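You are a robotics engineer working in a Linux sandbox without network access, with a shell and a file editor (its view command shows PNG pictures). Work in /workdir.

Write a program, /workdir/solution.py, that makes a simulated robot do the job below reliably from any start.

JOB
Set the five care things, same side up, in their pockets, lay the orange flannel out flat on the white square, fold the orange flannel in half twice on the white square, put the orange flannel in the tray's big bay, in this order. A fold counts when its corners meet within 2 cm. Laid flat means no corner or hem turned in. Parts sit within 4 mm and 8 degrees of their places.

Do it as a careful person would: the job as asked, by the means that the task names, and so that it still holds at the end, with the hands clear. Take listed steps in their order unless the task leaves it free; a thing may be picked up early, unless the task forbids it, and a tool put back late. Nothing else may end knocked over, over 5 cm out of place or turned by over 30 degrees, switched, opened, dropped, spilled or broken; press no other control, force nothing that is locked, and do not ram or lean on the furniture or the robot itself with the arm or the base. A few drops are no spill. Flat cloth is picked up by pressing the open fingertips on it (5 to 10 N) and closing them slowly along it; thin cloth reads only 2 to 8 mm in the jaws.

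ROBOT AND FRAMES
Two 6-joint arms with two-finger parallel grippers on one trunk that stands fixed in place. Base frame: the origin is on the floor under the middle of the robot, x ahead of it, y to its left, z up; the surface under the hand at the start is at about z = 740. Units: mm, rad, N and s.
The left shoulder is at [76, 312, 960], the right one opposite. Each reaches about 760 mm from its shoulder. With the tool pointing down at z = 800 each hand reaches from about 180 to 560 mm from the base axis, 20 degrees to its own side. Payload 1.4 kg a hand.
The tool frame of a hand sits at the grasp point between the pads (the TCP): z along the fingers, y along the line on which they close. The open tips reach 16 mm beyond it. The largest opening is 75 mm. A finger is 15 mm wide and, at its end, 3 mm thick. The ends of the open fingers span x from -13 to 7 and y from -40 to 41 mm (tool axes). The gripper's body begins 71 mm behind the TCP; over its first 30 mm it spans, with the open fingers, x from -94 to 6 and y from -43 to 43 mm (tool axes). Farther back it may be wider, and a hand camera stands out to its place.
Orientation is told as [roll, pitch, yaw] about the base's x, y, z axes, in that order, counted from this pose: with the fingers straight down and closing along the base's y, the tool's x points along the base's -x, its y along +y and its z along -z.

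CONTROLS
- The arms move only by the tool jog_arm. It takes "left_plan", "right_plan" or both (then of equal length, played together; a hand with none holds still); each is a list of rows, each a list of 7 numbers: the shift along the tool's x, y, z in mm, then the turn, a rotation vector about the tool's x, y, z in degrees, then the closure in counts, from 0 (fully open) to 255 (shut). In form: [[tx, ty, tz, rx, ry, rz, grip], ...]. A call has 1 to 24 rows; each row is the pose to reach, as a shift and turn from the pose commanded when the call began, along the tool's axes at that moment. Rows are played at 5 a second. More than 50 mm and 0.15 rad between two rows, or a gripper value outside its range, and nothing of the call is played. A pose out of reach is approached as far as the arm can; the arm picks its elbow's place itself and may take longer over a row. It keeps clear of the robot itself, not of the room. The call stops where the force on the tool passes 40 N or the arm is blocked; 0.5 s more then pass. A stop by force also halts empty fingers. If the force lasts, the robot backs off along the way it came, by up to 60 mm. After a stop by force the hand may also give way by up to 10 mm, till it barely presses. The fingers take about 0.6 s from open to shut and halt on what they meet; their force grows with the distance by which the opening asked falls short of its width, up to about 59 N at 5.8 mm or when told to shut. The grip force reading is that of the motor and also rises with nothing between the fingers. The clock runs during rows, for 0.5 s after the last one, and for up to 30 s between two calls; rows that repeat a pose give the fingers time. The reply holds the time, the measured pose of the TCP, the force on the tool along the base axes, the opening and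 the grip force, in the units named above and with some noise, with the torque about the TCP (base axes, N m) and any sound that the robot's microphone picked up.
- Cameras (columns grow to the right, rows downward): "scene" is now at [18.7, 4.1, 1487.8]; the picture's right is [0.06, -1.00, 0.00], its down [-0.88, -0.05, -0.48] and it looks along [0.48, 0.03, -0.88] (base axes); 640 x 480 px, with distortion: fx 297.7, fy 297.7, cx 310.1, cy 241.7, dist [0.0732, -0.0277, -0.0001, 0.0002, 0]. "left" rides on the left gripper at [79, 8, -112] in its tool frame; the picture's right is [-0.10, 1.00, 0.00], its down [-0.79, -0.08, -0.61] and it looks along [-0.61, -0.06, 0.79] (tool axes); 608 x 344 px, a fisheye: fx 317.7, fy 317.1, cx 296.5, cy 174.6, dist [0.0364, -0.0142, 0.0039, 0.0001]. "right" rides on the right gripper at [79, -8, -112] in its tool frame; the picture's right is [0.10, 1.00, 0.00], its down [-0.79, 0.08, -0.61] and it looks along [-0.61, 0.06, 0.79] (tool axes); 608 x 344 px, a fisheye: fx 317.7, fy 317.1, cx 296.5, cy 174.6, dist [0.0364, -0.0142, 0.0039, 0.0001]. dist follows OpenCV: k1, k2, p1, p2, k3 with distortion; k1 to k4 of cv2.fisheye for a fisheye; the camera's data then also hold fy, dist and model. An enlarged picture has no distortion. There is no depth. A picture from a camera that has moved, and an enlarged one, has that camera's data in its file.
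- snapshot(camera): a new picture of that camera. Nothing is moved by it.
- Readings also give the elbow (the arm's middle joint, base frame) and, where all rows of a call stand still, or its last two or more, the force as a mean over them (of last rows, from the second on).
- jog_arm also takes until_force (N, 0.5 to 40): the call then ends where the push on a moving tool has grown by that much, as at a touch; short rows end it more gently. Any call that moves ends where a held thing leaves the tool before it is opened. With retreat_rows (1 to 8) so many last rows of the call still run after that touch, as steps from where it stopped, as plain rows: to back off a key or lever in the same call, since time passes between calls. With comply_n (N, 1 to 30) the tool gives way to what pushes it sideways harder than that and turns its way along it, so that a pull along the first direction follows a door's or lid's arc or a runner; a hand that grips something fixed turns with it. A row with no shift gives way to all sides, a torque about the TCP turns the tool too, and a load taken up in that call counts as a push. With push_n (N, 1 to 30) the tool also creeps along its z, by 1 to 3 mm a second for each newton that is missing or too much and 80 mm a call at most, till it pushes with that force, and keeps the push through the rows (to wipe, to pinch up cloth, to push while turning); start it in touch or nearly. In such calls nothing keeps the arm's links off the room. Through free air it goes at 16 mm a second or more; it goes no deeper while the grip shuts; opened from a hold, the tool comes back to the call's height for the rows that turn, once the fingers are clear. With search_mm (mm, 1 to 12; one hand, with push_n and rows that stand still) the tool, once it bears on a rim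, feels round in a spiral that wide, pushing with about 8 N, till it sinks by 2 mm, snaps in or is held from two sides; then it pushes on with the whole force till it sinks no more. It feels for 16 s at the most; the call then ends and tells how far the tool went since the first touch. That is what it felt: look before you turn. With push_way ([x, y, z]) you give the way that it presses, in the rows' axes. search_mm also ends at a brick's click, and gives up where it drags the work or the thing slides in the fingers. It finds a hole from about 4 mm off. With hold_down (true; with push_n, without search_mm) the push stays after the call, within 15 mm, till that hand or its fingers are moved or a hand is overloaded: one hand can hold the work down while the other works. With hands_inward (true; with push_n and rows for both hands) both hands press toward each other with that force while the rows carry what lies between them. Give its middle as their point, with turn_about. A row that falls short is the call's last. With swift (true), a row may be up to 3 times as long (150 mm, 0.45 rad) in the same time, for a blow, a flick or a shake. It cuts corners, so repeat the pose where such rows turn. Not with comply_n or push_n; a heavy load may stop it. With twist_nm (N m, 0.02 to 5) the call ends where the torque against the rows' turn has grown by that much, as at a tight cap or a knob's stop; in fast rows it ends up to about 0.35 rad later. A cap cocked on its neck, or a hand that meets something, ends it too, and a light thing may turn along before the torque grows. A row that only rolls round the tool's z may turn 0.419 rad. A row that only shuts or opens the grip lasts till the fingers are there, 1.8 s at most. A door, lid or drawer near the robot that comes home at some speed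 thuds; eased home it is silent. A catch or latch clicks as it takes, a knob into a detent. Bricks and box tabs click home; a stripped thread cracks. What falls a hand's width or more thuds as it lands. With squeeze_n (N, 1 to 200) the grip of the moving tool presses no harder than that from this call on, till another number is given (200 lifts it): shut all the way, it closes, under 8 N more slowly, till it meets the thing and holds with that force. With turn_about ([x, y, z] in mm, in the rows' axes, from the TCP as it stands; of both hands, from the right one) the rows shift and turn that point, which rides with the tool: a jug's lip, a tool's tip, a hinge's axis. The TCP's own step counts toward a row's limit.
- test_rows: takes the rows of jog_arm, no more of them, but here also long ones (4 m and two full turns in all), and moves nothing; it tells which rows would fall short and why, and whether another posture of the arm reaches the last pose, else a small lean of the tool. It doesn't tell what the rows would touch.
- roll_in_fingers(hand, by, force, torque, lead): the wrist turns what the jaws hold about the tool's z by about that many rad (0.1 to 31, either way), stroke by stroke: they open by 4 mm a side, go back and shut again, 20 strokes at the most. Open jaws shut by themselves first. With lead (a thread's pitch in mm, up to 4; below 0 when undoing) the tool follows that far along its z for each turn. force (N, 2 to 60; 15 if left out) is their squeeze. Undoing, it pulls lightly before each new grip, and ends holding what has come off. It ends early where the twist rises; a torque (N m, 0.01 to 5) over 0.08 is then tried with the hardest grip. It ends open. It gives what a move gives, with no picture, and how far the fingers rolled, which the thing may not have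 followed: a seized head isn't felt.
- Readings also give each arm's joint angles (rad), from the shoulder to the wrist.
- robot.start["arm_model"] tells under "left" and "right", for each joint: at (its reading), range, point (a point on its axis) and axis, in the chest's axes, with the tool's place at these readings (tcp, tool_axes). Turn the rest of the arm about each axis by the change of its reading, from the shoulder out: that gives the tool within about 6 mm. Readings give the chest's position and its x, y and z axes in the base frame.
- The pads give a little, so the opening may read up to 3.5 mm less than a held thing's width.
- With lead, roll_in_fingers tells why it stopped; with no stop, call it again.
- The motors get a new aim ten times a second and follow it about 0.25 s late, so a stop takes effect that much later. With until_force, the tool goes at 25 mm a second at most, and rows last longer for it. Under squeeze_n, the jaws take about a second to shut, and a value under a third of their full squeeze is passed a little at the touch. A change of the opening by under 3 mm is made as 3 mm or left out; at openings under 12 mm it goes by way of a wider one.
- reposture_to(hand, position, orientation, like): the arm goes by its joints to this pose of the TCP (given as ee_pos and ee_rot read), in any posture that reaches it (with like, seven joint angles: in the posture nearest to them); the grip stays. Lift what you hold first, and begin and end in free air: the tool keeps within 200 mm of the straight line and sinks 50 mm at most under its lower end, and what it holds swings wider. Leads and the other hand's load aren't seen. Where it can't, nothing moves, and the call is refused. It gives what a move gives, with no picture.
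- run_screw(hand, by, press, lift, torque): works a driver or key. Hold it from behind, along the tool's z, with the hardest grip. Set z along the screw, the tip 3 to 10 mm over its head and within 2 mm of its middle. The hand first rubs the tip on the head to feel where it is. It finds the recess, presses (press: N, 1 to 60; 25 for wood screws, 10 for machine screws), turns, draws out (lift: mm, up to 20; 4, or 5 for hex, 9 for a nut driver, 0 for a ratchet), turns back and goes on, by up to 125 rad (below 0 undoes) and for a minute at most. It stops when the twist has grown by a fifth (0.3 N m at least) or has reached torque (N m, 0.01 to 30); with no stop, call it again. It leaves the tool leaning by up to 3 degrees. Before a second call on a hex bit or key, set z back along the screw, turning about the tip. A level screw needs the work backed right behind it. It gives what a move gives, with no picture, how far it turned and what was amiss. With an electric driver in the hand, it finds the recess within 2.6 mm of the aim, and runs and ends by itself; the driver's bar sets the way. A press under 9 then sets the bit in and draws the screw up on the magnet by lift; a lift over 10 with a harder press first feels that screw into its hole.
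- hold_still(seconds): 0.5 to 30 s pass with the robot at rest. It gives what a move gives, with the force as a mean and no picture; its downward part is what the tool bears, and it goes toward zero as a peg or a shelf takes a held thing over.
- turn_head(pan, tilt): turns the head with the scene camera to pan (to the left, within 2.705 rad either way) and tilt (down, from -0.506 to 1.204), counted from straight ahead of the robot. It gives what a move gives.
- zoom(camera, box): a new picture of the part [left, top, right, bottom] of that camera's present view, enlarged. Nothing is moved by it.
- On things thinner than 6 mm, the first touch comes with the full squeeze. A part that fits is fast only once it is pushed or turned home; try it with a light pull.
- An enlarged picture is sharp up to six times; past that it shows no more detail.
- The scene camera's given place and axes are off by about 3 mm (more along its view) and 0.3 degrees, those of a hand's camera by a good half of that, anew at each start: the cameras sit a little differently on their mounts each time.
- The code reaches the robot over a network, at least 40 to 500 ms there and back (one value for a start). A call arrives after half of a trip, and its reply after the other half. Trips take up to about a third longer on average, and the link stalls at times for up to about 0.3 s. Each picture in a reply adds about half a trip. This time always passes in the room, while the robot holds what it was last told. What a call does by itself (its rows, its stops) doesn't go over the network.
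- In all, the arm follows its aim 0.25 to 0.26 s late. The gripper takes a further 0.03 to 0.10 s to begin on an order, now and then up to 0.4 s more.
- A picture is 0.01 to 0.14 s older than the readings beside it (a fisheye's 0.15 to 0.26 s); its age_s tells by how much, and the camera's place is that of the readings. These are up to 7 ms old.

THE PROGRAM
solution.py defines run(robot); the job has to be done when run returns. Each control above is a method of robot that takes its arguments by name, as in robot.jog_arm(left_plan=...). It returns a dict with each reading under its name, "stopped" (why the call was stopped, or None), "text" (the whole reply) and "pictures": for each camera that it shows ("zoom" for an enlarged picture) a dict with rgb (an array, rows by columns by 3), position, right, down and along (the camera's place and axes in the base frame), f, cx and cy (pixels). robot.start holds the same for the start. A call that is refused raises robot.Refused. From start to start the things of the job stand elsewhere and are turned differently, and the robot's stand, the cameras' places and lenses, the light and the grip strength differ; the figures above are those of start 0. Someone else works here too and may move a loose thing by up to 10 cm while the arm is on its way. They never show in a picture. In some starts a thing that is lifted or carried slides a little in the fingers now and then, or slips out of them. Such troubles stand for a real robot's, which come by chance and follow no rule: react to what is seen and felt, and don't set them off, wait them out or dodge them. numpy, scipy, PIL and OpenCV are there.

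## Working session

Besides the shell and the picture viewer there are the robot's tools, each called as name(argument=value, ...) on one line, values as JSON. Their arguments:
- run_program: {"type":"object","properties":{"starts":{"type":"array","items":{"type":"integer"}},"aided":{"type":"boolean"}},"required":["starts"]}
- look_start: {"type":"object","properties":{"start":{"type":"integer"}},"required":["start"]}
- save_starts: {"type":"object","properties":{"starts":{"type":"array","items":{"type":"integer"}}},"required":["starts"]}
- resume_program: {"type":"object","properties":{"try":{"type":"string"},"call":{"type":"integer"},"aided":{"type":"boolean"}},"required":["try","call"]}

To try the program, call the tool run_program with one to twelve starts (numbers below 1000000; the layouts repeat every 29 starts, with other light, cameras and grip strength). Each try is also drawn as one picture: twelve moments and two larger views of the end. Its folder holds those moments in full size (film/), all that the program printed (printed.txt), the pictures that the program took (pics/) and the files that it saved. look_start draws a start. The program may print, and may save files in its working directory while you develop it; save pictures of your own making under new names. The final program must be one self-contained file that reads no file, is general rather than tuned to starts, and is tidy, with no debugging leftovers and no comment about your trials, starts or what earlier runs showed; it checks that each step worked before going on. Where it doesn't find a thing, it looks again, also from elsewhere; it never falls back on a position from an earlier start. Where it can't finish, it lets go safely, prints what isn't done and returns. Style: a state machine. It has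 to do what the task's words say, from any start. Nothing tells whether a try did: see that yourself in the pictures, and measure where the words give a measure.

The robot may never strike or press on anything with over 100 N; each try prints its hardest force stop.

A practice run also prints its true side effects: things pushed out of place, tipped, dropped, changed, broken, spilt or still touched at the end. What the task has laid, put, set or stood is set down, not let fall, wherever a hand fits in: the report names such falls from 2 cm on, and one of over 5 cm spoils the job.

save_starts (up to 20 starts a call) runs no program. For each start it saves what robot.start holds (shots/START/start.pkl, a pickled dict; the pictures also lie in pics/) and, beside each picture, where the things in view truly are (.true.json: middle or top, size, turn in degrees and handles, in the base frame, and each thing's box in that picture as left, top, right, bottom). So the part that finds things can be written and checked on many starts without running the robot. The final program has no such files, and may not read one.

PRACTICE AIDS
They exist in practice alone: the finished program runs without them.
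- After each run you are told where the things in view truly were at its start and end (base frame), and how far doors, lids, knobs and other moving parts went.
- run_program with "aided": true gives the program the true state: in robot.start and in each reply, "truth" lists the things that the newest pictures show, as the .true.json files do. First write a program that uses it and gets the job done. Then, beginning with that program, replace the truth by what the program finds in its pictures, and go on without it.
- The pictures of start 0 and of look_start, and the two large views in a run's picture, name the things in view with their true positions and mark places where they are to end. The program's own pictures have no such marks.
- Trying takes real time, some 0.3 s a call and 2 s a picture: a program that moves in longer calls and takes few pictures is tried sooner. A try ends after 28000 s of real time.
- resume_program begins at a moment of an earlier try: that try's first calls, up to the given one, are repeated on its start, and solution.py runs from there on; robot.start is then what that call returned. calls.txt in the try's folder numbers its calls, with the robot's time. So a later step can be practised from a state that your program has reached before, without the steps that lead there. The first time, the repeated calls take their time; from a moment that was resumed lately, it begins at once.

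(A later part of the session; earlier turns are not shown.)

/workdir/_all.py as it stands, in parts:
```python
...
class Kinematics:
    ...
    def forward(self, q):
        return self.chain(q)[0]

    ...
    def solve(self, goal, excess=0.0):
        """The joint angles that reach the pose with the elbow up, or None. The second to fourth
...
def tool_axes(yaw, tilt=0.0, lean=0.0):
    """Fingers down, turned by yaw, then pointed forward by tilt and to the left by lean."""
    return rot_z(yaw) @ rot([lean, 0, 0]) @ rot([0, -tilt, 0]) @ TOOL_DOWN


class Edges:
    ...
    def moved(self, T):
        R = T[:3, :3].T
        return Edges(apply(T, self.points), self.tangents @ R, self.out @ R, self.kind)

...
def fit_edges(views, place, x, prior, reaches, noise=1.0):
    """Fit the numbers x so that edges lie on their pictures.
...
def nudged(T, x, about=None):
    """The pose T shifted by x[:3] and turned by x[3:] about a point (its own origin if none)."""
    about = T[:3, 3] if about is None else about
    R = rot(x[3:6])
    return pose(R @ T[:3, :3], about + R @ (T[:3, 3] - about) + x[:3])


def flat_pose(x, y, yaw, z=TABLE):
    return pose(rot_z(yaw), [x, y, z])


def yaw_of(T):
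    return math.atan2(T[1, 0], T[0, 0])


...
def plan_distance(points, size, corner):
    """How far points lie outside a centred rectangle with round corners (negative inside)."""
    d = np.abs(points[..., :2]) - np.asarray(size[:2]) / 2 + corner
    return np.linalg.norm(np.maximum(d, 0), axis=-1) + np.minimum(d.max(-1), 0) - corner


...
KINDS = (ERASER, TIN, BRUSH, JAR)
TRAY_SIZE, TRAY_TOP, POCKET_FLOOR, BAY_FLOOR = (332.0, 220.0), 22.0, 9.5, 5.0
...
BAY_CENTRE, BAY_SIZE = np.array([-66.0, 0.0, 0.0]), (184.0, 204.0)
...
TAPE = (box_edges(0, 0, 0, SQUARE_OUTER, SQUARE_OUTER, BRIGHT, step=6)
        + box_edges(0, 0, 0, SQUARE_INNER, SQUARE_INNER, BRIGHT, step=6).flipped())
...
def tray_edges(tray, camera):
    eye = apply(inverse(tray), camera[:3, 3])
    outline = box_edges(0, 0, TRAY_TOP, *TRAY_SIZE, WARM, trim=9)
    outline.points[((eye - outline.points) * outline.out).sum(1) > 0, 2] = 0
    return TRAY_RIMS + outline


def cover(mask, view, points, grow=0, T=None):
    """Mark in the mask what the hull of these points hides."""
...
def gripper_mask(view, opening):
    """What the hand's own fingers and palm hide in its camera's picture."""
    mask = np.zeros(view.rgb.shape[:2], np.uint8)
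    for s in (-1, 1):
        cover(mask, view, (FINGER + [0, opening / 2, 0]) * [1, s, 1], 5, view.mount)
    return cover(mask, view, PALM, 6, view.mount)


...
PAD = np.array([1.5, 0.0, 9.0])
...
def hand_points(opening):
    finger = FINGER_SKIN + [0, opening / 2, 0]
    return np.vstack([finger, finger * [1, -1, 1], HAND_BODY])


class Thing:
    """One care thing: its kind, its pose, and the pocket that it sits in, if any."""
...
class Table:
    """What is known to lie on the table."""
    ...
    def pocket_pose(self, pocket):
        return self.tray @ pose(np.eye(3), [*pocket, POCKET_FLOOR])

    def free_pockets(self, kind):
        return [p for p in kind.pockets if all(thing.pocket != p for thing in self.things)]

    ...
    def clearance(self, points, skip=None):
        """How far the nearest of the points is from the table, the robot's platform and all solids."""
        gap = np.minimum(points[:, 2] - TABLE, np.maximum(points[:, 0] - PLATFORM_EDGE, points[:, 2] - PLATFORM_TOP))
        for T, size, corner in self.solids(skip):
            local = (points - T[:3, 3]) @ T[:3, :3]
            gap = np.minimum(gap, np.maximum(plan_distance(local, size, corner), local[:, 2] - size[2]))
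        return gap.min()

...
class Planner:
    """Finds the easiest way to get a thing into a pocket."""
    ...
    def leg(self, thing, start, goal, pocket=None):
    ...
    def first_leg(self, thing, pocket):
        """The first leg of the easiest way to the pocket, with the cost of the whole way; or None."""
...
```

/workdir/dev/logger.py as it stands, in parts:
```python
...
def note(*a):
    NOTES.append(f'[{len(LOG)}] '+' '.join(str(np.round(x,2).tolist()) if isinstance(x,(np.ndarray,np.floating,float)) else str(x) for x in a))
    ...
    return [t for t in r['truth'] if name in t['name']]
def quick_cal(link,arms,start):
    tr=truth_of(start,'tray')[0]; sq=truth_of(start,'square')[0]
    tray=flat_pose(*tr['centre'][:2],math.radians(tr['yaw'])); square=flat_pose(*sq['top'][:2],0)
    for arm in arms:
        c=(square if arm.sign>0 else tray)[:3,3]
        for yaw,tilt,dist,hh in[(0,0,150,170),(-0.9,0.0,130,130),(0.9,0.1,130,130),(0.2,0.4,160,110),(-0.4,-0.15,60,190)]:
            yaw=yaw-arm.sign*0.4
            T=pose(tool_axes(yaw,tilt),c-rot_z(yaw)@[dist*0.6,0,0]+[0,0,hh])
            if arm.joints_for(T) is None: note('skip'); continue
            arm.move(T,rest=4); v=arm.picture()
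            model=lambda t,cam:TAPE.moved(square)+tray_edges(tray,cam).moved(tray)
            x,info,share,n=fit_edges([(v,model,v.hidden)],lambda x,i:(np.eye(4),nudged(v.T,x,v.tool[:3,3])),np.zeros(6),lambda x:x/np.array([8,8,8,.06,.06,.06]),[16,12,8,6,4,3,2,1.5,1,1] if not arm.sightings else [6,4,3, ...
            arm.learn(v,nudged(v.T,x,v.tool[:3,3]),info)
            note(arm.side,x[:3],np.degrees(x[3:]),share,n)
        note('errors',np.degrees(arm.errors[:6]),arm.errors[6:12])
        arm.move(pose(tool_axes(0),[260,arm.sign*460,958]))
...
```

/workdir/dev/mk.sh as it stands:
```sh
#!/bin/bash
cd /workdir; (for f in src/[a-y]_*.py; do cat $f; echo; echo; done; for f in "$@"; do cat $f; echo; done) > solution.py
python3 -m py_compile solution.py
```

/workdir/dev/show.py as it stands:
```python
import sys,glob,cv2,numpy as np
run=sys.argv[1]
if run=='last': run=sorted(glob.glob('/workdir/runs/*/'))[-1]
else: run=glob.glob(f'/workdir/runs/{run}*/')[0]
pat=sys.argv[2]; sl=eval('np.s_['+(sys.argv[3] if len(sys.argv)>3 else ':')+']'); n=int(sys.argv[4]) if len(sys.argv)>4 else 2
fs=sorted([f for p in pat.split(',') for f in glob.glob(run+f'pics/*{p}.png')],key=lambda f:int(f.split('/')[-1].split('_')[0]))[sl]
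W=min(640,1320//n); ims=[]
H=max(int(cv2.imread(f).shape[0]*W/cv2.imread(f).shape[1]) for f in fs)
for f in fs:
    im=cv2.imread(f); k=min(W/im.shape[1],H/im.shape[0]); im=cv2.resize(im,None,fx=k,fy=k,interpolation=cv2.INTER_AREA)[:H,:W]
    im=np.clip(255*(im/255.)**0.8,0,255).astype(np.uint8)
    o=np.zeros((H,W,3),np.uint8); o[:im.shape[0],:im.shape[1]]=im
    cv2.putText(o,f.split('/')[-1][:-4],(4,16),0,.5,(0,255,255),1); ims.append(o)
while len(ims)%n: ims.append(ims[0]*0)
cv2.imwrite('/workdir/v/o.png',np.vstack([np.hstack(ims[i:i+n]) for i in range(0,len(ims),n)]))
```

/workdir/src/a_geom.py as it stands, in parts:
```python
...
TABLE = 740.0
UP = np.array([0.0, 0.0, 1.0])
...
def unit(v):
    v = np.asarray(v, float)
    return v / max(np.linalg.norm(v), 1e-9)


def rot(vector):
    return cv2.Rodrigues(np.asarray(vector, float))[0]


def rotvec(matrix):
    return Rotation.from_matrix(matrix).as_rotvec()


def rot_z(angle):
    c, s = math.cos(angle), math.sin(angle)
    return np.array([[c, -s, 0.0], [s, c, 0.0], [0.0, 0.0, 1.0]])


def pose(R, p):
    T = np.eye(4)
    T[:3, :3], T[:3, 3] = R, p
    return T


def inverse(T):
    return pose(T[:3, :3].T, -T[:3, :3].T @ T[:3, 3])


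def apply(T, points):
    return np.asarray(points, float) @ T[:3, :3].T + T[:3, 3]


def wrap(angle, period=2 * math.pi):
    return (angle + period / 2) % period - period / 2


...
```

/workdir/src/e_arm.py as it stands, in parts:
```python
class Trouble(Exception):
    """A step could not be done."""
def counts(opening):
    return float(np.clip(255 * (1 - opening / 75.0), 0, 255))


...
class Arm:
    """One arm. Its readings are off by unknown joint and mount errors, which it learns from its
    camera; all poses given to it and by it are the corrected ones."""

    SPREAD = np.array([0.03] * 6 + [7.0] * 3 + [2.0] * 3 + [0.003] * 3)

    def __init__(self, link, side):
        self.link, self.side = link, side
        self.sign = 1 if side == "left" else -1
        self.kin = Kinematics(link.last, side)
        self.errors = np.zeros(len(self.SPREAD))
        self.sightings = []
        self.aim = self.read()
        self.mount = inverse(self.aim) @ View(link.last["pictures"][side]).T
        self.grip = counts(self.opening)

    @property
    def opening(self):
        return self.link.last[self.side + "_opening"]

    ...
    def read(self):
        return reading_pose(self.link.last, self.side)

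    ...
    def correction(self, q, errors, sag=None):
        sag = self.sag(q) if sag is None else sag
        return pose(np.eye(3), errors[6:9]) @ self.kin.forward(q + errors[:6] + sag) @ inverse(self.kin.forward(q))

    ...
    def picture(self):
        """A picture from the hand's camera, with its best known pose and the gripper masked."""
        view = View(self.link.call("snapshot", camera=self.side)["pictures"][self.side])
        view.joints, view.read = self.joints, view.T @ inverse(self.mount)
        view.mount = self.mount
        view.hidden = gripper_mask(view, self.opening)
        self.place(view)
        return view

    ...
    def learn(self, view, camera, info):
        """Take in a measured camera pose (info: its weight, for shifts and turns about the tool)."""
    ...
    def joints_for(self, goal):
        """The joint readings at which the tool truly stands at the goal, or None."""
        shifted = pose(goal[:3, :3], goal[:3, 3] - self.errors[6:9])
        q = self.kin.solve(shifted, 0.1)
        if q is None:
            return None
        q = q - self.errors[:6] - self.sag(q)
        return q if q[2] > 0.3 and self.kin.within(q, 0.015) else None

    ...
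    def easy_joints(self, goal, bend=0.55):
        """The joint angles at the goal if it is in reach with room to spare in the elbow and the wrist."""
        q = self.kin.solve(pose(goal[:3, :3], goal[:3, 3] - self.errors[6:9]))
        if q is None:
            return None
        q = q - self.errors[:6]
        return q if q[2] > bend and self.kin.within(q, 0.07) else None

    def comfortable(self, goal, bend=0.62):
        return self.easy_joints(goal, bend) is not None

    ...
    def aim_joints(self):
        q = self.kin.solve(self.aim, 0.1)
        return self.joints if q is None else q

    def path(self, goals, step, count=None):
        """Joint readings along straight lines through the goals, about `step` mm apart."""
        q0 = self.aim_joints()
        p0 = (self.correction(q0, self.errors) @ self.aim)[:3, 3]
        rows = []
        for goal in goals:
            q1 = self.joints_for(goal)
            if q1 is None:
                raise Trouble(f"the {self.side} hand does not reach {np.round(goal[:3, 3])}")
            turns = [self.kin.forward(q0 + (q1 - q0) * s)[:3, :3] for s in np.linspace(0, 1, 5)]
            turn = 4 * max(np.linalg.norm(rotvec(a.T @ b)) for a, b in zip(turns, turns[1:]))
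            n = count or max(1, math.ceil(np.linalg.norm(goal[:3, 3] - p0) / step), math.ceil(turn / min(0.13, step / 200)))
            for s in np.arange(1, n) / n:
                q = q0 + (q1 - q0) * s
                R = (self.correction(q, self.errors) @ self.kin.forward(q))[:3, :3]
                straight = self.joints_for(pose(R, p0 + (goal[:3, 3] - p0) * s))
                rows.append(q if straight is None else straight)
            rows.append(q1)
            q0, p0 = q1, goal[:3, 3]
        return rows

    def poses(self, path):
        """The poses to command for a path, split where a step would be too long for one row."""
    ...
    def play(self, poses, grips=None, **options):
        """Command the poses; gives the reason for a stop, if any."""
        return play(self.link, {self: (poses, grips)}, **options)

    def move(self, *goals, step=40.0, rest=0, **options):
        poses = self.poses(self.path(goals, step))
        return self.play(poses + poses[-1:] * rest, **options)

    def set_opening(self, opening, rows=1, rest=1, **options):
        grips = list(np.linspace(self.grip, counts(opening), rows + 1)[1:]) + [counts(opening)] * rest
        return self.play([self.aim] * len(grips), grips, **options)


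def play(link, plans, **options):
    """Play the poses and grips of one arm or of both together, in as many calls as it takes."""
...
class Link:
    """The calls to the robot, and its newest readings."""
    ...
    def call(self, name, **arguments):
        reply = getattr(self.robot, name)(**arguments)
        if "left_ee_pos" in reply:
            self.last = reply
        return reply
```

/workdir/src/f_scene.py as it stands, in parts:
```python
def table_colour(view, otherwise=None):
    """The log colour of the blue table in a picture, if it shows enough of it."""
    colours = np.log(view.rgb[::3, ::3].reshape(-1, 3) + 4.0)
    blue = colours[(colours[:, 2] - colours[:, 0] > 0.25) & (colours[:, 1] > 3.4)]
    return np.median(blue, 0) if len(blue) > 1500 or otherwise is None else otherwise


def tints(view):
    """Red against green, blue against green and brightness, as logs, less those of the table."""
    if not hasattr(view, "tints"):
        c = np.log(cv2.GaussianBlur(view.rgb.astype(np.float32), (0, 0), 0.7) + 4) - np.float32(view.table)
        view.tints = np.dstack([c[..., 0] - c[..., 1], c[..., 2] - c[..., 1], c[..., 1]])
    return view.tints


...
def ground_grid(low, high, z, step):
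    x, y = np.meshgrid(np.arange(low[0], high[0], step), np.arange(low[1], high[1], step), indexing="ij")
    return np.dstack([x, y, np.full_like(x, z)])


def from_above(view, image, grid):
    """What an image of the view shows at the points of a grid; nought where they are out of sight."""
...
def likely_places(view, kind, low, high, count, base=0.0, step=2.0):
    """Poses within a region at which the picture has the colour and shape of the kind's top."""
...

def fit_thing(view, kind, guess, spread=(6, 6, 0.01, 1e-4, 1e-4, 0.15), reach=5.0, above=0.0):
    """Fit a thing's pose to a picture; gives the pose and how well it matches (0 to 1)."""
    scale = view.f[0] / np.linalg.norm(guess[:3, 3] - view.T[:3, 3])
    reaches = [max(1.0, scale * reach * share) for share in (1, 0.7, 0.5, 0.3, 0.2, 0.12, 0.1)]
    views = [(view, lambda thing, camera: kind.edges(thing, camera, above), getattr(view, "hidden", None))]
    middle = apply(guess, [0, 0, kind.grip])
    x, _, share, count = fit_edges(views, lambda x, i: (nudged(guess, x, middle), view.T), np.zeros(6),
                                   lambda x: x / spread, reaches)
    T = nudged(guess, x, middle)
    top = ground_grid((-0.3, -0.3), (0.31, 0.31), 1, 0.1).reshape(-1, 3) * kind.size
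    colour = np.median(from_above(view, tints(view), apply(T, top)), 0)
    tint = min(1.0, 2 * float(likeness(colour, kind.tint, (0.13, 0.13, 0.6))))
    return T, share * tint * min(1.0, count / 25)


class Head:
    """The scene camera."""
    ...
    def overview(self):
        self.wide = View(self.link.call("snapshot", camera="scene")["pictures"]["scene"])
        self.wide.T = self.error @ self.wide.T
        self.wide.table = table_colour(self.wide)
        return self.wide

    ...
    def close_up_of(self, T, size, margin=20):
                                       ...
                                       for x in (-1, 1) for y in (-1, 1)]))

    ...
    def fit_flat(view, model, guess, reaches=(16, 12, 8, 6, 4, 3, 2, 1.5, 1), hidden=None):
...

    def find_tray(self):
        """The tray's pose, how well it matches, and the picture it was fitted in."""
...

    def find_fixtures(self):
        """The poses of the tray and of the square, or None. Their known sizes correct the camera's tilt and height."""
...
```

```bash
cd /workdir && python3 - <<'E'
s=open('src/e_arm.py').read()
s=s.replace('''    def __init__(self, link, side):
        self.link, self.side = link, side''','''    RUN_UP = np.array([0.012, 0.025, 0.03, 0.035, 0.03, 0.03])

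    def __init__(self, link, side):
        self.link, self.side = link, side''').replace("+ [0.003] * 3)\n\n    RUN_UP","+ [0.003] * 3)\n    RUN_UP")
s=s.replace('''        self.grip = counts(self.opening)

    @property
    def opening''','''        self.grip = counts(self.opening)
        self.lead, self.table_colour = np.zeros(6), None

    @property
    def opening''')
s=s.replace('''        view.hidden = gripper_mask(view, self.opening)
''','''        view.hidden = gripper_mask(view, self.opening)
        view.table = self.table_colour = table_colour(view, self.table_colour)
''')
s=s.replace('''    def set_opening(''','''    def need_joints(self, goal):
        q = self.joints_for(goal)
        if q is None:
            raise Trouble(f"the {self.side} hand does not reach {np.round(goal[:3, 3])}")
        return q

    def settle(self, goal, onward, tolerance=0.6, tries=4):
        """Come to rest right on the goal, about to go on toward the pose `onward`.

        Friction holds each joint back from its command by an amount that stays the same as long as
        it moves the same way. So the arm takes a run-up, and learns by how much the command must lead."""
        target = self.need_joints(goal)
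        way = self.need_joints(between(goal, onward, 8 / np.linalg.norm(onward[:3, 3] - goal[:3, 3]))) - target
        run_up = np.where(way < 0, -1, 1) * np.maximum(np.abs(way) * 2, self.RUN_UP)
        self.lead = np.where(self.lead * run_up > 0, self.lead, run_up * 0.2)
        for _ in range(tries):
            stopped = self.play(self.poses([target + self.lead - run_up * s for s in (1, 1, 0.5, 0, 0, 0, 0)]))
            if stopped:
                raise Trouble(stopped)
            reached = self.kin.solve(self.read(), 0.1)
            miss = inverse(goal) @ self.tool
            note('settle', miss[:3, 3], np.degrees(rotvec(miss[:3, :3])), self.lead * 1000)  #D
            if reached is None or np.linalg.norm(miss[:3, 3]) + 60 * np.linalg.norm(rotvec(miss[:3, :3])) < 2 * tolerance:
                return
            self.lead = self.lead + np.clip(target - reached, -0.03, 0.03)

    def glide(self, start, goal, step=5.0, rest=2, **options):
        """Go on in a straight line from where the arm has settled."""
        n = max(1, math.ceil(np.linalg.norm(goal[:3, 3] - start[:3, 3]) / step))
        path = [self.need_joints(between(start, goal, min(1, i / n))) + self.lead for i in range(1, n + 1 + rest)]
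        return self.play(self.poses(path), **options)

    def set_opening(''')
s=s.replace('''            q1 = self.joints_for(goal)
            if q1 is None:
                raise Trouble(f"the {self.side} hand does not reach {np.round(goal[:3, 3])}")
''','''            q1 = self.need_joints(goal)
''')
open('src/e_arm.py','w').write(s)
s=open('src/a_geom.py').read()
s=s.replace('''def wrap(''','''def shifted(T, shift):
    return pose(T[:3, :3], T[:3, 3] + shift)


def between(a, b, share):
    return pose(a[:3, :3] @ rot(share * rotvec(a[:3, :3].T @ b[:3, :3])), a[:3, 3] + share * (b[:3, 3] - a[:3, 3]))


def wrap(''')
open('src/a_geom.py','w').write(s)
s=open('src/e_arm.py').read()
s=s.replace('''        shifted = pose(goal[:3, :3], goal[:3, 3] - self.errors[6:9])
        q = self.kin.solve(shifted, 0.1)''','''        q = self.kin.solve(shifted(goal, -self.errors[6:9]), 0.1)''').replace("self.kin.solve(pose(goal[:3, :3], goal[:3, 3] - self.errors[6:9]))","self.kin.solve(shifted(goal, -self.errors[6:9]))")
open('src/e_arm.py','w').write(s)
E
cat > src/h_survey.py <<'E'
def hide_things(view, things, grow=3):
    """The view's mask with these things added."""
    mask = getattr(view, "hidden", np.zeros(view.rgb.shape[:2], np.uint8)).copy()
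    for thing in things:
        cover(mask, view, apply(thing.T, thing.kind.hull), grow)
    return mask


def cloth_mask(view):
    colours = tints(view)
    return (colours[..., 0] > 0.6) & (colours[..., 1] < -0.68) & (colours[..., 0] - colours[..., 1] > 1.32)


def largest_part(mask):
    labels, count = ndimage.label(mask)
    return labels == 1 + np.bincount(labels.ravel())[1:].argmax() if count else labels > 0


def offset_from(T, place, kind):
    """How far (mm) and by what turn (rad) a thing is off a place."""
    turn = 0.0 if kind.round else abs(wrap(yaw_of(T) - yaw_of(place), math.pi))
    return np.linalg.norm(T[:2, 3] - place[:2, 3]), turn


class Survey:
    """Keeps the table's model up to date from the scene camera; the arms have to be parked."""

    def __init__(self, head, table):
        self.head, self.table = head, table

    def all(self):
        self.head.overview()
        view = self.tray()
        self.cloth()
        known, found = self.table.things, []
        for kind in KINDS:
            things = [thing for pocket in kind.pockets for thing in self.in_pocket(view, kind, pocket)]
            found += things
            if len(things) < len(kind.pockets):
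                found += self.loose(kind, len(kind.pockets) - len(things), known, found)
        self.table.things = found

    def tray(self):
        view = self.head.close_up_of(self.table.tray, TRAY_SIZE)
        hidden = hide_things(view, [thing for thing in self.table.things if thing.pocket])
        tray, share = self.head.fit_flat(view, tray_edges, self.table.tray, (8, 6, 4, 3, 2, 1.5, 1), hidden)
        note('tray', tray[:2, 3], math.degrees(yaw_of(tray)), share)  #D
        if share < 0.55:
            other, other_share, other_view = self.head.find_tray()
            if other_share > share:
                tray, share, view = other, other_share, other_view
        if share < 0.3:
            raise Trouble("the tray is not to be seen")
        self.table.tray = tray
        return view

    def cloth(self):
        grid = ground_grid(self.head.TABLE_LOW, self.head.TABLE_HIGH, TABLE + 4, 3.0)
        mask = largest_part(from_above(self.head.wide, np.float32(cloth_mask(self.head.wide)), grid) > 0.5)
        if mask.sum() > 200:
            (x, y), (length, width), turn = cv2.minAreaRect(np.float32(grid[mask][:, :2]))
            self.table.cloth = (flat_pose(x, y, math.radians(turn)), (length + 8, width + 8, 18.0))

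    def in_pocket(self, view, kind, pocket):
        place = self.table.pocket_pose(pocket)
        T, match = fit_thing(view, kind, place, reach=3.0, above=TRAY_TOP - POCKET_FLOOR + 1)
        off, turn = offset_from(T, place, kind)
        if match > 0.3: note('pocket', kind.name, off, math.degrees(turn), match)  #D
        return [Thing(kind, T, pocket)] if match > 0.5 and off < 3.2 and turn < 0.1 else []

    def support(self, T):
        """The height of what a thing at this place would stand on."""
        local = apply(inverse(self.table.tray), T[:3, 3])
        if plan_distance(local, TRAY_SIZE, 8) > 0:
            return 0.0
        return BAY_FLOOR if plan_distance(local - BAY_CENTRE, BAY_SIZE, 0) < -15 else TRAY_TOP - 3

    def loose(self, kind, count, known, others):
        found = []
        guesses = likely_places(self.head.wide, kind, self.head.TABLE_LOW, self.head.TABLE_HIGH, 6)
        for guess in guesses + [thing.T for thing in known if thing.kind is kind]:
            if len(found) == count:
                break
            if any(np.linalg.norm(guess[:2, 3] - thing.T[:2, 3]) < 25 for thing in others + found):
                continue
            same = [thing for thing in known if thing.kind is kind and not thing.pocket and thing.T is not guess
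                    and np.all(offset_from(guess, thing.T, kind) < np.array([7, 0.2])) and self.support(guess) == 0]
            found += same[:1] or self.closer_look(kind, guess)
        return found

    def closer_look(self, kind, guess):
        view, base = self.head.close_up_of(guess, kind.size, 45), self.support(guess)
        for guess in likely_places(view, kind, guess[:2, 3] - 75, guess[:2, 3] + 75, 1, base, 1.5):
            spread = (6, 6, 4, 0.15, 0.15, 0.15) if base else (6, 6, 0.01, 1e-4, 1e-4, 0.15)
            T, match = fit_thing(view, kind, guess, spread)
            note('look', kind.name, T[:3, 3], math.degrees(yaw_of(T)), match)  #D
            if match > 0.5:
                return [Thing(kind, T)]
        return []
E
cat > src/i_hands.py <<'E'
class Hands:
    """Moves of the two arms over the table, and what they learn from their own cameras."""

    TRAVEL = 85.0

    def __init__(self, link, table):
        self.link, self.table = link, table
        self.left, self.right = self.arms = [Arm(link, "left"), Arm(link, "right")]

    @staticmethod
    def parking(arm):
        return pose(tool_axes(arm.sign * 0.6), [225, arm.sign * 565, TABLE + 215])

    @staticmethod
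    def lowest(arm, T):
        return apply(T, hand_points(arm.opening))[:, 2].min() - TABLE

    def raised(self, arm, T, height):
        """The pose lifted till no part of the hand is below the height, and drawn in if that is out of reach."""
        lift = UP * max(0.0, height - self.lowest(arm, T))
        inward = unit([*(arm.kin.foot - T[:2, 3]), 0])
        for draw in (0, 15, 30, 50, 80, 120):
            for pitch in (0, 0.15, 0.3, 0.5):
                goal = nudged(T, [*(lift + inward * draw), *(np.cross(UP, inward) * pitch)])
                if arm.easy_joints(goal, 0.4) is not None:
                    return goal
        return T

    def way_to(self, arm, goal, height=TRAVEL):
        """Poses that lead the empty hand up, across and down to the goal."""
        here = arm.tool
        first, last = self.raised(arm, here, height), self.raised(arm, goal, height)
        a, b = arm.need_joints(first), arm.need_joints(last)
        across = [arm.true_pose(a + (b - a) * s) for s in np.linspace(0, 1, 2 + int(np.abs(b - a).max() / 0.3))[1:-1]]
        return [first] + [self.raised(arm, T, height) for T in across] + [last, goal]

    def travel(self, goals, rest=0, height=TRAVEL):
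        """Take one empty hand, or both, to their goals."""
        plans = {}
        for arm, goal in goals.items():
            *way, end = self.way_to(arm, goal, height)
            path = arm.path(way, 45)
            plans[arm] = (arm.poses(path + arm.path([end], 20, after=(path[-1], way[-1]))), None)
        stopped = play(self.link, {arm: (poses + poses[-1:] * rest, None) for arm, (poses, _) in plans.items()})
        if stopped:
            raise Trouble(stopped)

    def park(self, *arms):
        goals = {arm: self.parking(arm) for arm in arms or self.arms
                 if np.linalg.norm(arm.tool[:3, 3] - self.parking(arm)[:3, 3]) > 40}
        if goals:
            self.travel(goals, 1)

    def sight(self, arm, view, also_hidden=(), rough=False):
        """Measure the camera's pose against the tray and the square, and learn from it.
        Gives the measured pose, or None if too little of them was matched."""
        table = self.table
        hidden = hide_things(view, [*table.things, *also_hidden], 12 if rough else 5)
        hidden[cv2.dilate(np.uint8(cloth_mask(view)), np.ones((9, 9))) > 0] = 255

        def model(_, camera):
            return TAPE.moved(table.square) + tray_edges(table.tray, camera).moved(table.tray)

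        def camera(x):
            return nudged(view.T, x, view.tool[:3, 3])

        spread = np.array([8, 8, 8, 0.06, 0.06, 0.06]) * (1 if rough else 0.4)
        reaches = (20, 16, 12) * rough + (10, 7, 5, 4, 3, 2, 1.5, 1, 1)
        x, info, share, count = fit_edges([(view, model, hidden)], lambda x, _: (np.eye(4), camera(x)), np.zeros(6),
                                          lambda x: x / spread, reaches)
        note('sight', arm.side, x[:3], np.degrees(x[3:]), share, count)  #D
        if share < 0.55 or count < 60:
            return None
        measured = camera(x)
        arm.learn(view, measured, info)
        arm.place(view)
        return measured

    def calibrate(self, arm):
        """Look at the tray and the square from several postures, to learn the arm's errors."""
        square, tray = self.table.square[:3, 3], self.table.tray[:3, 3]
        own, other = (square, tray) if arm is self.left else (tray, square)
        middle = (2 * square + tray) / 3 if arm is self.left else (2 * square + tray) / 3 - [60, 0, 0]
        stations = [(own, 0, 0, 170), (own, -1.0, 0, 120), (own, 1.0, 0.1, 120), (own, 0.2, 0.45, 100),
                    (middle, 0.9 * arm.sign, 0, 110), (middle, -0.5 * arm.sign, 0.3, 110), (own, -0.3, -0.1, 150),
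                    (own, 0.5, 0.2, 190), (own, -0.5, 0.2, 140)]
        for target, roll, tilt, height in stations:
            heading = arm.bearing(target) + roll
            goal = pose(tool_axes(heading, tilt), target + rot_z(heading) @ [-70 - 150 * tilt, 0, height])
            inward = unit([*(arm.kin.foot - goal[:2, 3]), 0])
            goals = [shifted(goal, inward * d) for d in range(0, 200, 25)]
            goal = next((T for T in goals if arm.comfortable(T) and T[0, 3] > 230), None)
            if goal is not None and len(arm.sightings) < 6:
                self.travel({arm: goal}, 4, 100)
                self.sight(arm, arm.picture(), rough=len(arm.sightings) < 3)
        self.park(arm)
        if len(arm.sightings) < 3:
            raise Trouble(f"the {arm.side} hand's camera does not find the tray or the square")
E
cat > src/j_porter.py <<'E'
class Porter:
    """Carries out one leg: takes a thing, carries it and leaves it."""

    def __init__(self, hands, leg):
        self.hands, self.table, self.leg = hands, hands.table, leg
        self.arm, self.thing, self.kind, self.grasp = leg.arm, leg.thing, leg.thing.kind, leg.grasp
        self.hold = None

    def others(self):
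        return [thing for thing in self.table.things if thing is not self.thing]

    def spot(self, expected, search):
        """The thing's pose as the hand's camera sees it, or None."""
        view, base = self.arm.picture(), expected[2, 3] - TABLE
        guesses = [expected]
        if search:
            guesses = likely_places(view, self.kind, expected[:2, 3] - 150, expected[:2, 3] + 150, 2, base) + guesses
        lean = 0.15 if base > 8 else 0.012
        fits = [fit_thing(view, self.kind, guess, (6, 6, 3, lean, lean, 0.15)) for guess in guesses]
        fits = [(T, match) for T, match in fits
                if all(np.linalg.norm(T[:2, 3] - other.T[:2, 3]) > 25 for other in self.others())]
        T, match = max(fits, key=lambda fit: fit[1], default=(None, 0))
        note('spot', self.kind.name, T is not None and (T[:3, 3] - expected[:3, 3]).round(1), match)  #D
        return T if match > 0.45 else None

    def take_heading(self, T):
        return self.leg.take + (0 if self.kind.round else wrap(yaw_of(T) - yaw_of(self.thing.T), math.pi))

    def take(self):
        """Close the jaws on the thing. False if it has to be planned anew."""
        arm, grasp, T = self.arm, self.grasp, self.thing.T
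        arm.grip = counts(grasp.width + grasp.SPARE_TO_TAKE)
        away = grasp.tool(T, self.leg.take, grasp.BACK, 10)
        self.hands.travel({arm: away})
        arm.settle(away, grasp.tool(T, self.leg.take), 1.5, 2)
        seen = self.spot(T, True)
        if seen is None:
            raise Trouble(f"the {self.kind.name} is not where it was")
        off, turn = offset_from(seen, T, self.kind)
        if off > 14 or turn > 0.2:
            self.thing.T = flat_pose(*seen[:2, 3], yaw_of(seen), T[2, 3])
            return False
        heading = self.take_heading(seen)
        near, tool = grasp.tool(seen, heading, grasp.BACK * 0.7, 4), grasp.tool(seen, heading)
        arm.settle(near, tool, 1.0, 3)
        seen = self.spot(seen, False)
        if seen is None or np.linalg.norm(grasp.tool(seen, heading)[:3, 3] - tool[:3, 3]) > 6:
            raise Trouble(f"the {self.kind.name} has moved")
        tool = grasp.tool(seen, heading)
        stopped = arm.glide(near, tool, until_force=14)
        miss = inverse(tool) @ arm.tool
        note('at grasp', miss[:3, 3], stopped)  #D
        if np.linalg.norm(miss[:3, 3]) > 6:
            raise Trouble(f"the fingers did not get round the {self.kind.name}")
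        arm.set_opening(0, 3, 2)
        note('closed', arm.opening, self.hands.link.last[arm.side + '_grasp_force'])  #D
        self.hold = inverse(arm.tool) @ seen
        self.hold[1, 3] = 0
        self.check_grip()
        return True

    def check_grip(self, stopped=None):
        if not -6 < self.arm.opening - self.grasp.width < 3:
            self.hold = None
            raise Trouble(f"the {self.kind.name} is not in the jaws")
        if stopped:
            raise Trouble(stopped)

    def carry(self):
        """Carry the thing, as low as what lies on the way allows, to just over its goal."""
        arm, grasp, goal = self.arm, self.grasp, self.leg.goal
        start, foot = arm.tool, arm.kin.foot
        end = grasp.tool(goal, self.leg.leave)
        ends = np.array([(np.linalg.norm(T[:2, 3] - foot), arm.bearing(T[:3, 3]), wrap(heading - arm.bearing(T[:3, 3])))
                         for T, heading in ((start, self.take_heading(self.thing.T)), (end, self.leg.leave))])
        level = apply(inverse(self.hold), [0, 0, 0])
        under = (start[:3, :3] @ inverse(self.hold)[:3, :3].T @ level)[2]
        way = []
        for s in np.linspace(0, 1, 3 + int(np.linalg.norm(end[:3, 3] - start[:3, 3]) / 30 + abs(ends[1, 2] - ends[0, 2]) / 0.2)):
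            radius, bearing, roll = ends[0] + s * (ends[1] - ends[0])
            way.append(pose(tool_axes(bearing + roll, grasp.tilt), [*(foot + radius * rot_z(bearing)[:2, 0]), TABLE + under]))
        points = np.vstack([apply(self.hold, self.kind.hull), hand_points(grasp.width)])
        lifts = [next((h for h in range(20, 90, 4) if self.table.clearance(apply(shifted(T, UP * h), points), self.thing) > 17), 90)
                 for T in way]
        lifts[0], lifts[-1] = max(lifts[0], start[2, 3] - way[0][2, 3] + 15), max(lifts[-1], self.hover() + 10)
        lifts = ndimage.maximum_filter1d(np.array(lifts, float), 5, mode="nearest")
        note('carry', lifts)  #D
        self.check_grip(arm.move(shifted(way[0], UP * lifts[0]), step=15))
        self.check_grip(arm.move(*[shifted(T, UP * h) for T, h in zip(way[1:], lifts[1:])], step=35, rest=3))

    def hover(self):
        return TRAY_TOP + 8 if self.leg.pocket else 14.0

    def look_at_load(self):
        """Measure how the thing sits in the jaws, and where its goal lies as this arm reckons."""
        arm, view = self.arm, self.arm.picture()
        expected = view.tool @ self.hold
        T, match = fit_thing(view, self.kind, expected, (4, 4, 4, 0.08, 0.08, 0.04), axes=view.tool[:3, :3] * [1, 0.25, 1])
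        if match < 0.5:
            T, match = self.search_jaws(view, T, match)
        hold = inverse(view.tool) @ T
        note('load', match, (hold[:3, 3] - self.hold[:3, 3]), np.degrees(rotvec(hold[:3, :3] @ self.hold[:3, :3].T)))  #D
        if match > 0.4:
            self.hold = hold
        self.thing.T, goal = view.tool @ self.hold, self.leg.goal
        if self.leg.pocket:
            camera = self.hands.sight(arm, view)
            if camera is None:
                raise Trouble("the tray is not where it was")
            goal = view.T @ inverse(camera) @ goal
        self.thing.T = view.tool @ self.hold
        turn = wrap(yaw_of(inverse(goal) @ self.thing.T), 2 * math.pi)
        return goal @ pose(rot_z(turn if self.kind.round else turn - wrap(turn, math.pi)), [0, 0, 0])

    def search_jaws(self, view, T, match):
        for slide in ((0, 0, 8), (8, 0, 0), (-8, 0, 0), (0, 0, 15)):
            for pivot in (0, 0.25, -0.25):
                guess = view.tool @ nudged(self.hold, [*slide, 0, pivot, 0], PAD)
                fit = fit_thing(view, self.kind, guess, (5, 5, 5, 0.15, 0.15, 0.05), axes=view.tool[:3, :3] * [1, 0.25, 1])
                T, match = fit if fit[1] > match else (T, match)
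                if match > 0.7:
                    return T, match
        return T, match

    def tool_over(self, goal, height):
        return goal @ pose(np.eye(3), [0, 0, height]) @ inverse(self.hold)

    def aim(self):
        """Bring the thing to rest just over its goal; gives the goal."""
        above = self.hover() - (self.leg.goal[2, 3] - TABLE)
        goal = self.look_at_load()
        for _ in range(4):
            self.arm.settle(self.tool_over(goal, above), self.tool_over(goal, 0), 0.5 if self.leg.pocket else 3, 4)
            self.check_grip()
            if not self.leg.pocket:
                break
            goal = self.look_at_load()
            miss = inverse(goal) @ self.thing.T
            note('aim', miss[:3, 3], np.degrees(rotvec(miss[:3, :3])))  #D
            if np.linalg.norm(miss[:2, 3]) + 40 * np.linalg.norm(rotvec(miss[:3, :3])) < 1.8:
                break
        return goal, above

    def depth_left(self, goal):
        return apply(inverse(goal) @ self.arm.tool @ self.hold, [0, 0, 0])[2]

    def lower(self):
        """Set the thing down on its goal; in a pocket, feel for the way in if it bears on the rim."""
        arm = self.arm
        for _ in range(3):
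            goal, above = self.aim()
            stopped = arm.glide(self.tool_over(goal, above), self.tool_over(goal, -2 if self.leg.pocket else -7), 4, until_force=7)
            self.check_grip()
            note('lowered', (inverse(goal) @ arm.tool @ self.hold)[:3, 3], stopped, arm.force)  #D
            if self.leg.pocket and self.depth_left(goal) > 6:
                way = [float(v) for v in arm.aim[:3, :3].T @ -UP]
                arm.play([arm.aim] * 6, push_n=8, push_way=way, search_mm=4)
                self.check_grip()
                note('searched', (inverse(goal) @ arm.tool @ self.hold)[:3, 3], self.hands.link.last['text'][:200])  #D
            if not self.leg.pocket or self.depth_left(goal) < 6:
                return
            self.check_grip(arm.move(self.tool_over(goal, above + 5), step=10, rest=3))
        raise Trouble(f"the {self.kind.name} does not go into its pocket")

    def let_go(self):
        arm, grasp = self.arm, self.grasp
        self.thing.T, self.thing.pocket, self.hold = self.leg.goal, self.leg.pocket, None
        arm.set_opening(grasp.width + grasp.SPARE_TO_LEAVE, 3, 1)
        arm.move(shifted(arm.tool, UP * 10 - arm.tool[:3, 2] * grasp.BACK), step=12)
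E
python3 - <<'E'
s=open('/workdir/src/e_arm.py').read()
s=s.replace('''    def path(self, goals, step, count=None):
        """Joint readings along straight lines through the goals, about `step` mm apart."""
        q0 = self.aim_joints()
        p0 = (self.correction(q0, self.errors) @ self.aim)[:3, 3]
''','''    def true_pose(self, q):
        return self.correction(q, self.errors) @ self.kin.forward(q)

    def path(self, goals, step, count=None, after=None):
        """Joint readings along straight lines through the goals, about `step` mm apart."""
        q0 = self.aim_joints() if after is None else after
        p0 = self.true_pose(q0)[:3, 3]
''').replace("R = (self.correction(q, self.errors) @ self.kin.forward(q))[:3, :3]","R = self.true_pose(q)[:3, :3]")
open('/workdir/src/e_arm.py','w').write(s)
s=open('/workdir/src/i_hands.py').read()
s=s.replace("after=(path[-1], way[-1])","after=path[-1]")
open('/workdir/src/i_hands.py','w').write(s)
s=open('/workdir/src/f_scene.py').read()
s=s.replace("reach=5.0, above=0.0):","reach=5.0, above=0.0, axes=np.eye(3)):").replace('''gives the pose and how well it matches (0 to 1)."""''','''gives the pose and how well it matches (0 to 1).
    spread: how far it may be off the guess, along and about the given axes."""''').replace('''                                   lambda x: x / spread, reaches)
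    T = nudged''','''                                   lambda x: (x.reshape(2, 3) @ axes).ravel() / spread, reaches)
    T = nudged''')
open('/workdir/src/f_scene.py','w').write(s)
s=open('/workdir/src/j_porter.py').read()
s=s.replace("(4, 4, 4, 0.08, 0.08, 0.04), axes=view.tool[:3, :3] * [1, 0.25, 1]","(4, 1, 4, 0.02, 0.08, 0.03), axes=view.tool[:3, :3]").replace("(5, 5, 5, 0.15, 0.15, 0.05), axes=view.tool[:3, :3] * [1, 0.25, 1]","(5, 1, 5, 0.02, 0.15, 0.03), axes=view.tool[:3, :3]")
s=s.replace('''        level = apply(inverse(self.hold), [0, 0, 0])
        under = (start[:3, :3] @ inverse(self.hold)[:3, :3].T @ level)[2]
''','''        under = -(start[:3, :3] @ self.hold[:3, 3])[2]
''')
open('/workdir/src/j_porter.py','w').write(s)
E
cat > dev/things.py <<'E'
def true_things(link):
    r=link.call('snapshot',camera='scene'); return r.get('truth')
@guarded
def run(robot):
    link=Link(robot); head=Head(link); hands=Hands(link,None); hands.park()
    hands.table=table=Table(*head.find_fixtures()); survey=Survey(head,table); survey.all()
    for a in hands.arms: hands.calibrate(a)
    skip=[]
    for turn in range(16):
        pl=Planner(table,hands.arms); leg=None
        for th in sorted(table.things,key=lambda t:KINDS.index(t.kind)):
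            if th.pocket: continue
            legs=[l for l in [pl.first_leg(th,k) for k in table.free_pockets(th.kind)] if l]
            if legs: leg=min(legs,key=lambda l:l.cost); break
        if not leg: break
        note('LEG',leg.thing.kind.name,leg.arm.side,leg.grasp.tilt,leg.grasp.across,leg.pocket,leg.goal[:2,3])
        hands.park(*[a for a in hands.arms if a is not leg.arm])
        p=Porter(hands,leg)
        try:
            if not p.take(): continue
            p.carry(); p.lower(); p.let_go()
            if leg.pocket: hands.park(); survey.all()
        except Trouble as e:
            note('TROUBLE',e)
            if p.hold is not None: return
            hands.park(); survey.all()
    print([(t.kind.name,t.pocket) for t in table.things if not t.pocket],len(table.things))
E
sed -n 1,21p dev/logger.py | sed -n '1,19p' > dev/log0.py; python3 - <<'E'
s=open('/workdir/dev/logger.py').read(); open('/workdir/dev/log0.py','w').write(s[:s.index('def quick_cal')])
E
dev/mk.sh dev/log0.py dev/things.py
```

```text
(no output)
```

run_program(starts=[8], aided=true)

```text
start 8: the program ran to its end; ended at 173 s after 77 calls; force stops 0; side effects: care crepe is still touched; picture: runs/037_start8/film.png
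truly, at the start (base frame, mm): wooden care tray middle [505.0, -206.0, 751.0], turned 168.0 degrees; small wax tin middle [583.0, 397.0, 753.0], turned 116.0 degrees; crepe eraser middle [529.0, -412.0, 754.0], turned -75.0 degrees; small wax tin middle [338.0, -497.0, 753.0], turned 34.0 degrees; cream jar middle [456.0, 401.0, 764.0], turned -63.0 degrees; welt brush middle [264.0, 368.0, 758.0], turned -24.0 degrees; orange flannel middle [491.0, 135.0, 749.0], its own corners [[398.0, 49.0, 741.0], [533.0, -20.0, 743.0], [588.0, 222.0, 741.0], [446.0, 286.0, 741.0]], 57% lying open; white square top [347.0, 130.0, 740.0], turned -90.0 degrees; tray's big bay top [570.0, -219.0, 745.0], turned 168.0 degrees
truly, at the end (base frame, mm): wooden care tray middle [505.0, -206.0, 751.0], turned 168.0 degrees; small wax tin middle [583.0, 397.0, 753.0], turned 116.0 degrees; crepe eraser middle [365.0, -249.0, 789.0], turned -11.0 degrees; small wax tin middle [338.0, -497.0, 753.0], turned 34.0 degrees; cream jar middle [456.0, 401.0, 764.0], turned -63.0 degrees; welt brush middle [264.0, 368.0, 758.0], turned -24.0 degrees; orange flannel middle [491.0, 135.0, 749.0], its own corners [[398.0, 49.0, 741.0], [533.0, -20.0, 743.0], [588.0, 222.0, 741.0], [446.0, 286.0, 741.0]], 57% lying open; white square top [347.0, 130.0, 740.0], turned -90.0 degrees; tray's big bay top [570.0, -220.0, 745.0], turned 168.0 degrees
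```

```bash
cd /workdir && cut -c1-150 runs/037_start8/notes.txt | sed 's/, /,/g' | head -90
```

```text
[6] tray [498.81,-201.34] 167.96 0.94
[7] look crepe eraser [523.58,-408.59,740.0] 105.2 1.0
[8] look wax tin [331.65,-493.88,740.0] 0.01 1.0
[9] look wax tin [576.88,400.82,740.0] 0.04 1.0
[10] look welt brush [258.64,371.44,740.0] 155.57 0.92
[11] look cream jar [449.03,403.74,740.0] 0.63 0.99
[13] sight left [0.54,-11.23,2.13] [0.07,-0.95,1.83] 0.84 245
[15] sight left [-4.23,0.0,-1.96] [-0.46,-1.71,-1.12] 1.0 65
[17] sight left [-4.55,5.3,-6.3] [-0.54,-1.59,0.84] 0.79 506
[19] sight left [-4.3,7.59,-1.79] [-1.18,0.44,0.5] 0.91 426
[21] sight left [1.77,-4.45,-0.39] [0.62,0.21,-0.5] 0.74 325
[23] sight left [1.98,3.39,1.0] [-0.81,-0.08,0.55] 1.0 149
[26] sight right [-8.0,5.07,1.23] [0.39,1.1,-2.84] 0.9 624
[28] sight right [1.08,-2.74,-0.27] [-0.24,0.45,-0.25] 0.97 383
[30] sight right [1.27,-2.04,-1.48] [0.28,0.22,0.12] 0.88 613
[32] sight right [1.63,-0.53,-0.57] [-0.25,-0.2,0.17] 0.79 705
[34] sight right [2.12,-1.35,-4.97] [-0.61,-0.67,-0.91] 0.79 377
[36] sight right [-1.34,-0.63,-5.3] [-0.6,-1.12,-1.03] 0.89 352
[37] LEG crepe eraser right 0.12 0 (133,69.4) [354.27,-241.49]
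[39] settle [0.14,1.93,1.18] [0.02,0.09,-0.42] [2.4,5.0,6.0,-9.01,6.0,6.0]
[40] spot crepe eraser [-1.4,-0.4,-0.2] 1.0
[41] settle [1.61,1.81,1.81] [-0.24,0.49,-0.4] [2.4,5.0,6.0,-9.01,6.0,6.0]
[42] settle [-0.38,0.11,-0.69] [-0.09,-0.3,0.18] [-0.22,2.22,2.67,-12.08,5.46,10.9]
[43] spot crepe eraser [-0.8,0.3,0.1] 1.0
[44] at grasp [-1.8,-0.38,-1.41] None
[45] closed 31.4 53.9
[45] carry [20.0,20.0,40.0,40.0,40.0,40.0,40.0,40.0,40.0,40.0,40.0,40.0,40.0,40.0]
[48] load 0.78 [-2.55,-0.1,4.77] [0.06,-0.38,0.09]
[48] sight right [-0.04,-2.91,1.02] [-0.22,0.08,-0.02] 0.93 311
[49] settle [-2.08,0.1,0.14] [0.43,-0.43,-0.22] [2.4,2.22,2.67,-12.08,5.46,10.9]
[50] settle [0.56,-0.27,-1.28] [-0.12,0.22,0.22] [-2.1,8.31,-5.03,0.41,8.68,9.17]
[51] settle [-0.11,0.33,1.22] [-0.17,-0.3,-0.05] [-0.81,8.15,0.95,-8.9,6.18,7.09]
[52] settle [0.74,0.96,-0.3] [-0.27,0.22,-0.07] [1.17,5.74,-1.05,-4.91,12.33,10.09]
[53] load 0.78 [0.67,0.22,0.93] [0.13,0.7,0.14]
[53] sight right [0.39,-1.81,0.86] [0.04,-0.03,-0.02] 0.95 291
[53] aim [0.81,1.53,19.75] [0.75,-0.13,-0.11]
[54] settle [-0.12,-1.11,0.14] [0.4,0.01,0.21] [-2.4,5.49,0.08,-11.5,-6.0,-6.0]
[55] settle [0.15,-0.14,0.17] [0.03,-0.21,0.11] [-2.72,5.99,-1.48,-3.82,-9.31,-10.75]
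[56] load 0.76 [0.46,0.09,0.02] [0.08,0.4,0.0]
[56] sight right [0.21,-0.19,0.81] [-0.14,-0.06,0.18] 0.94 290
[56] aim [-0.14,0.17,19.83] [0.36,0.15,0.02]
[57] lowered [0.51,0.49,8.03] stopped in row 6 (right hand): the force on the tool changed by as much as was asked; the commanded pose now lies on t
[58] searched [2.27,1.63,7.09] time_s: 113.6
left_ee_pos: [226.5,556.0,957.8]
left_ee_rot: [0.01,0.033,0.571]
left_contact_force: [0.2,-0.2,0.8]
left_mean force: [-0.04,0.02,-0.04]
left_ft_torque: [-0.02,-0.02,0.02]
left_
[60] load 0.77 [0.11,-0.02,-0.21] [-0.01,-0.13,-0.17]
[60] sight right [0.27,-0.08,-0.05] [-0.13,0.01,0.25] 0.92 310
[61] settle [1.06,5.48,4.3] [-1.3,0.11,0.22] [2.4,5.99,6.0,-3.82,6.0,6.0]
[62] settle [-0.33,0.59,0.61] [-0.12,0.08,0.15] [0.54,-5.67,0.37,-7.73,14.04,3.16]
[63] settle [0.78,0.25,-0.82] [0.09,0.11,0.04] [-1.56,-8.12,1.0,-7.83,13.65,-1.31]
[64] settle [-0.87,-0.11,0.01] [0.07,0.07,-0.08] [-0.61,-4.25,-1.23,-8.73,11.14,-1.07]
[65] load 0.78 [-0.01,-0.01,0.13] [0.04,0.28,0.02]
[65] sight right [0.58,-1.08,0.85] [0.09,-0.04,-0.11] 0.94 297
[65] aim [-0.69,0.11,20.56] [0.14,0.03,-0.37]
[66] lowered [1.08,2.04,8.08] stopped in row 6 (right hand): the force on the tool changed by as much as was asked; the commanded pose now lies on t
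[67] searched [3.23,2.59,6.07] time_s: 142.4
left_ee_pos: [226.6,556.2,958.0]
left_ee_rot: [0.01,0.033,0.572]
left_contact_force: [0.4,0.4,-0.5]
left_mean force: [-0.3,-0.36,-0.15]
left_ft_torque: [-0.01,-0.02,0.02]
left_
[69] load 0.73 [0.51,-0.03,-0.55] [0.06,0.66,-0.03]
[69] sight right [0.12,0.13,-0.27] [-0.15,-0.02,0.19] 0.91 314
[70] settle [1.27,8.89,5.2] [-2.06,-0.05,0.89] [2.4,8.27,6.0,-7.97,9.36,6.0]
[71] settle [1.1,-0.74,-0.99] [-0.05,-0.03,-0.02] [1.16,-5.6,-1.19,-19.24,25.74,-5.87]
[72] settle [-0.38,-0.75,-0.84] [0.05,-0.02,-0.14] [6.19,-4.62,1.59,-24.09,26.78,-0.27]
[73] settle [-0.44,1.27,1.47] [-0.12,-0.02,-0.14] [6.34,-3.86,5.08,-27.18,26.8,2.16]
[74] load 0.77 [-0.17,0.01,0.45] [-0.06,0.04,0.03]
[74] sight right [0.4,-0.86,0.64] [0.1,-0.04,-0.12] 0.92 290
[74] aim [0.8,0.26,19.05] [-0.14,-0.23,-0.22]
[75] lowered [0.62,1.36,8.1] stopped in row 6 (right hand): the force on the tool changed by as much as was asked; the commanded pose now lies on th
[76] searched [0.01,3.39,6.18] time_s: 171.2
left_ee_pos: [226.8,556.5,958.2]
left_ee_rot: [0.01,0.031,0.572]
left_contact_force: [-0.1,-0.4,-0.2]
left_mean force: [-0.38,-0.59,-0.17]
left_ft_torque: [-0.02,0.02,0.0]
left
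[77] TROUBLE the crepe eraser does not go into its pocket
```

```bash
cd /workdir && grep -o "search[^\"]*\|felt[^\"]*" runs/037_start8/calls.txt | head -3; python3 - <<'E'
import pickle
st,LOG,_=pickle.load(open('/workdir/runs/037_start8/log.pkl','rb'))
for i in (57,66): print([l for l in LOG[i][2]['text'].split('\n') if not l.startswith(('left_','right_','chest','head','time'))][:3], LOG[i][2]['stopped'])
E
python3 dev/show.py 037 right '7:11' 2
```

```text
["right joints allow a turn about the tool's z of: [3.491, -0.698]", 'the right tool went since the first touch: [-1.2, -0.8, -0.3]'] None
["right joints allow a turn about the tool's z of: [3.491, -0.873]", 'the right tool went since the first touch: [-1.7, -0.6, -0.6]'] None
```

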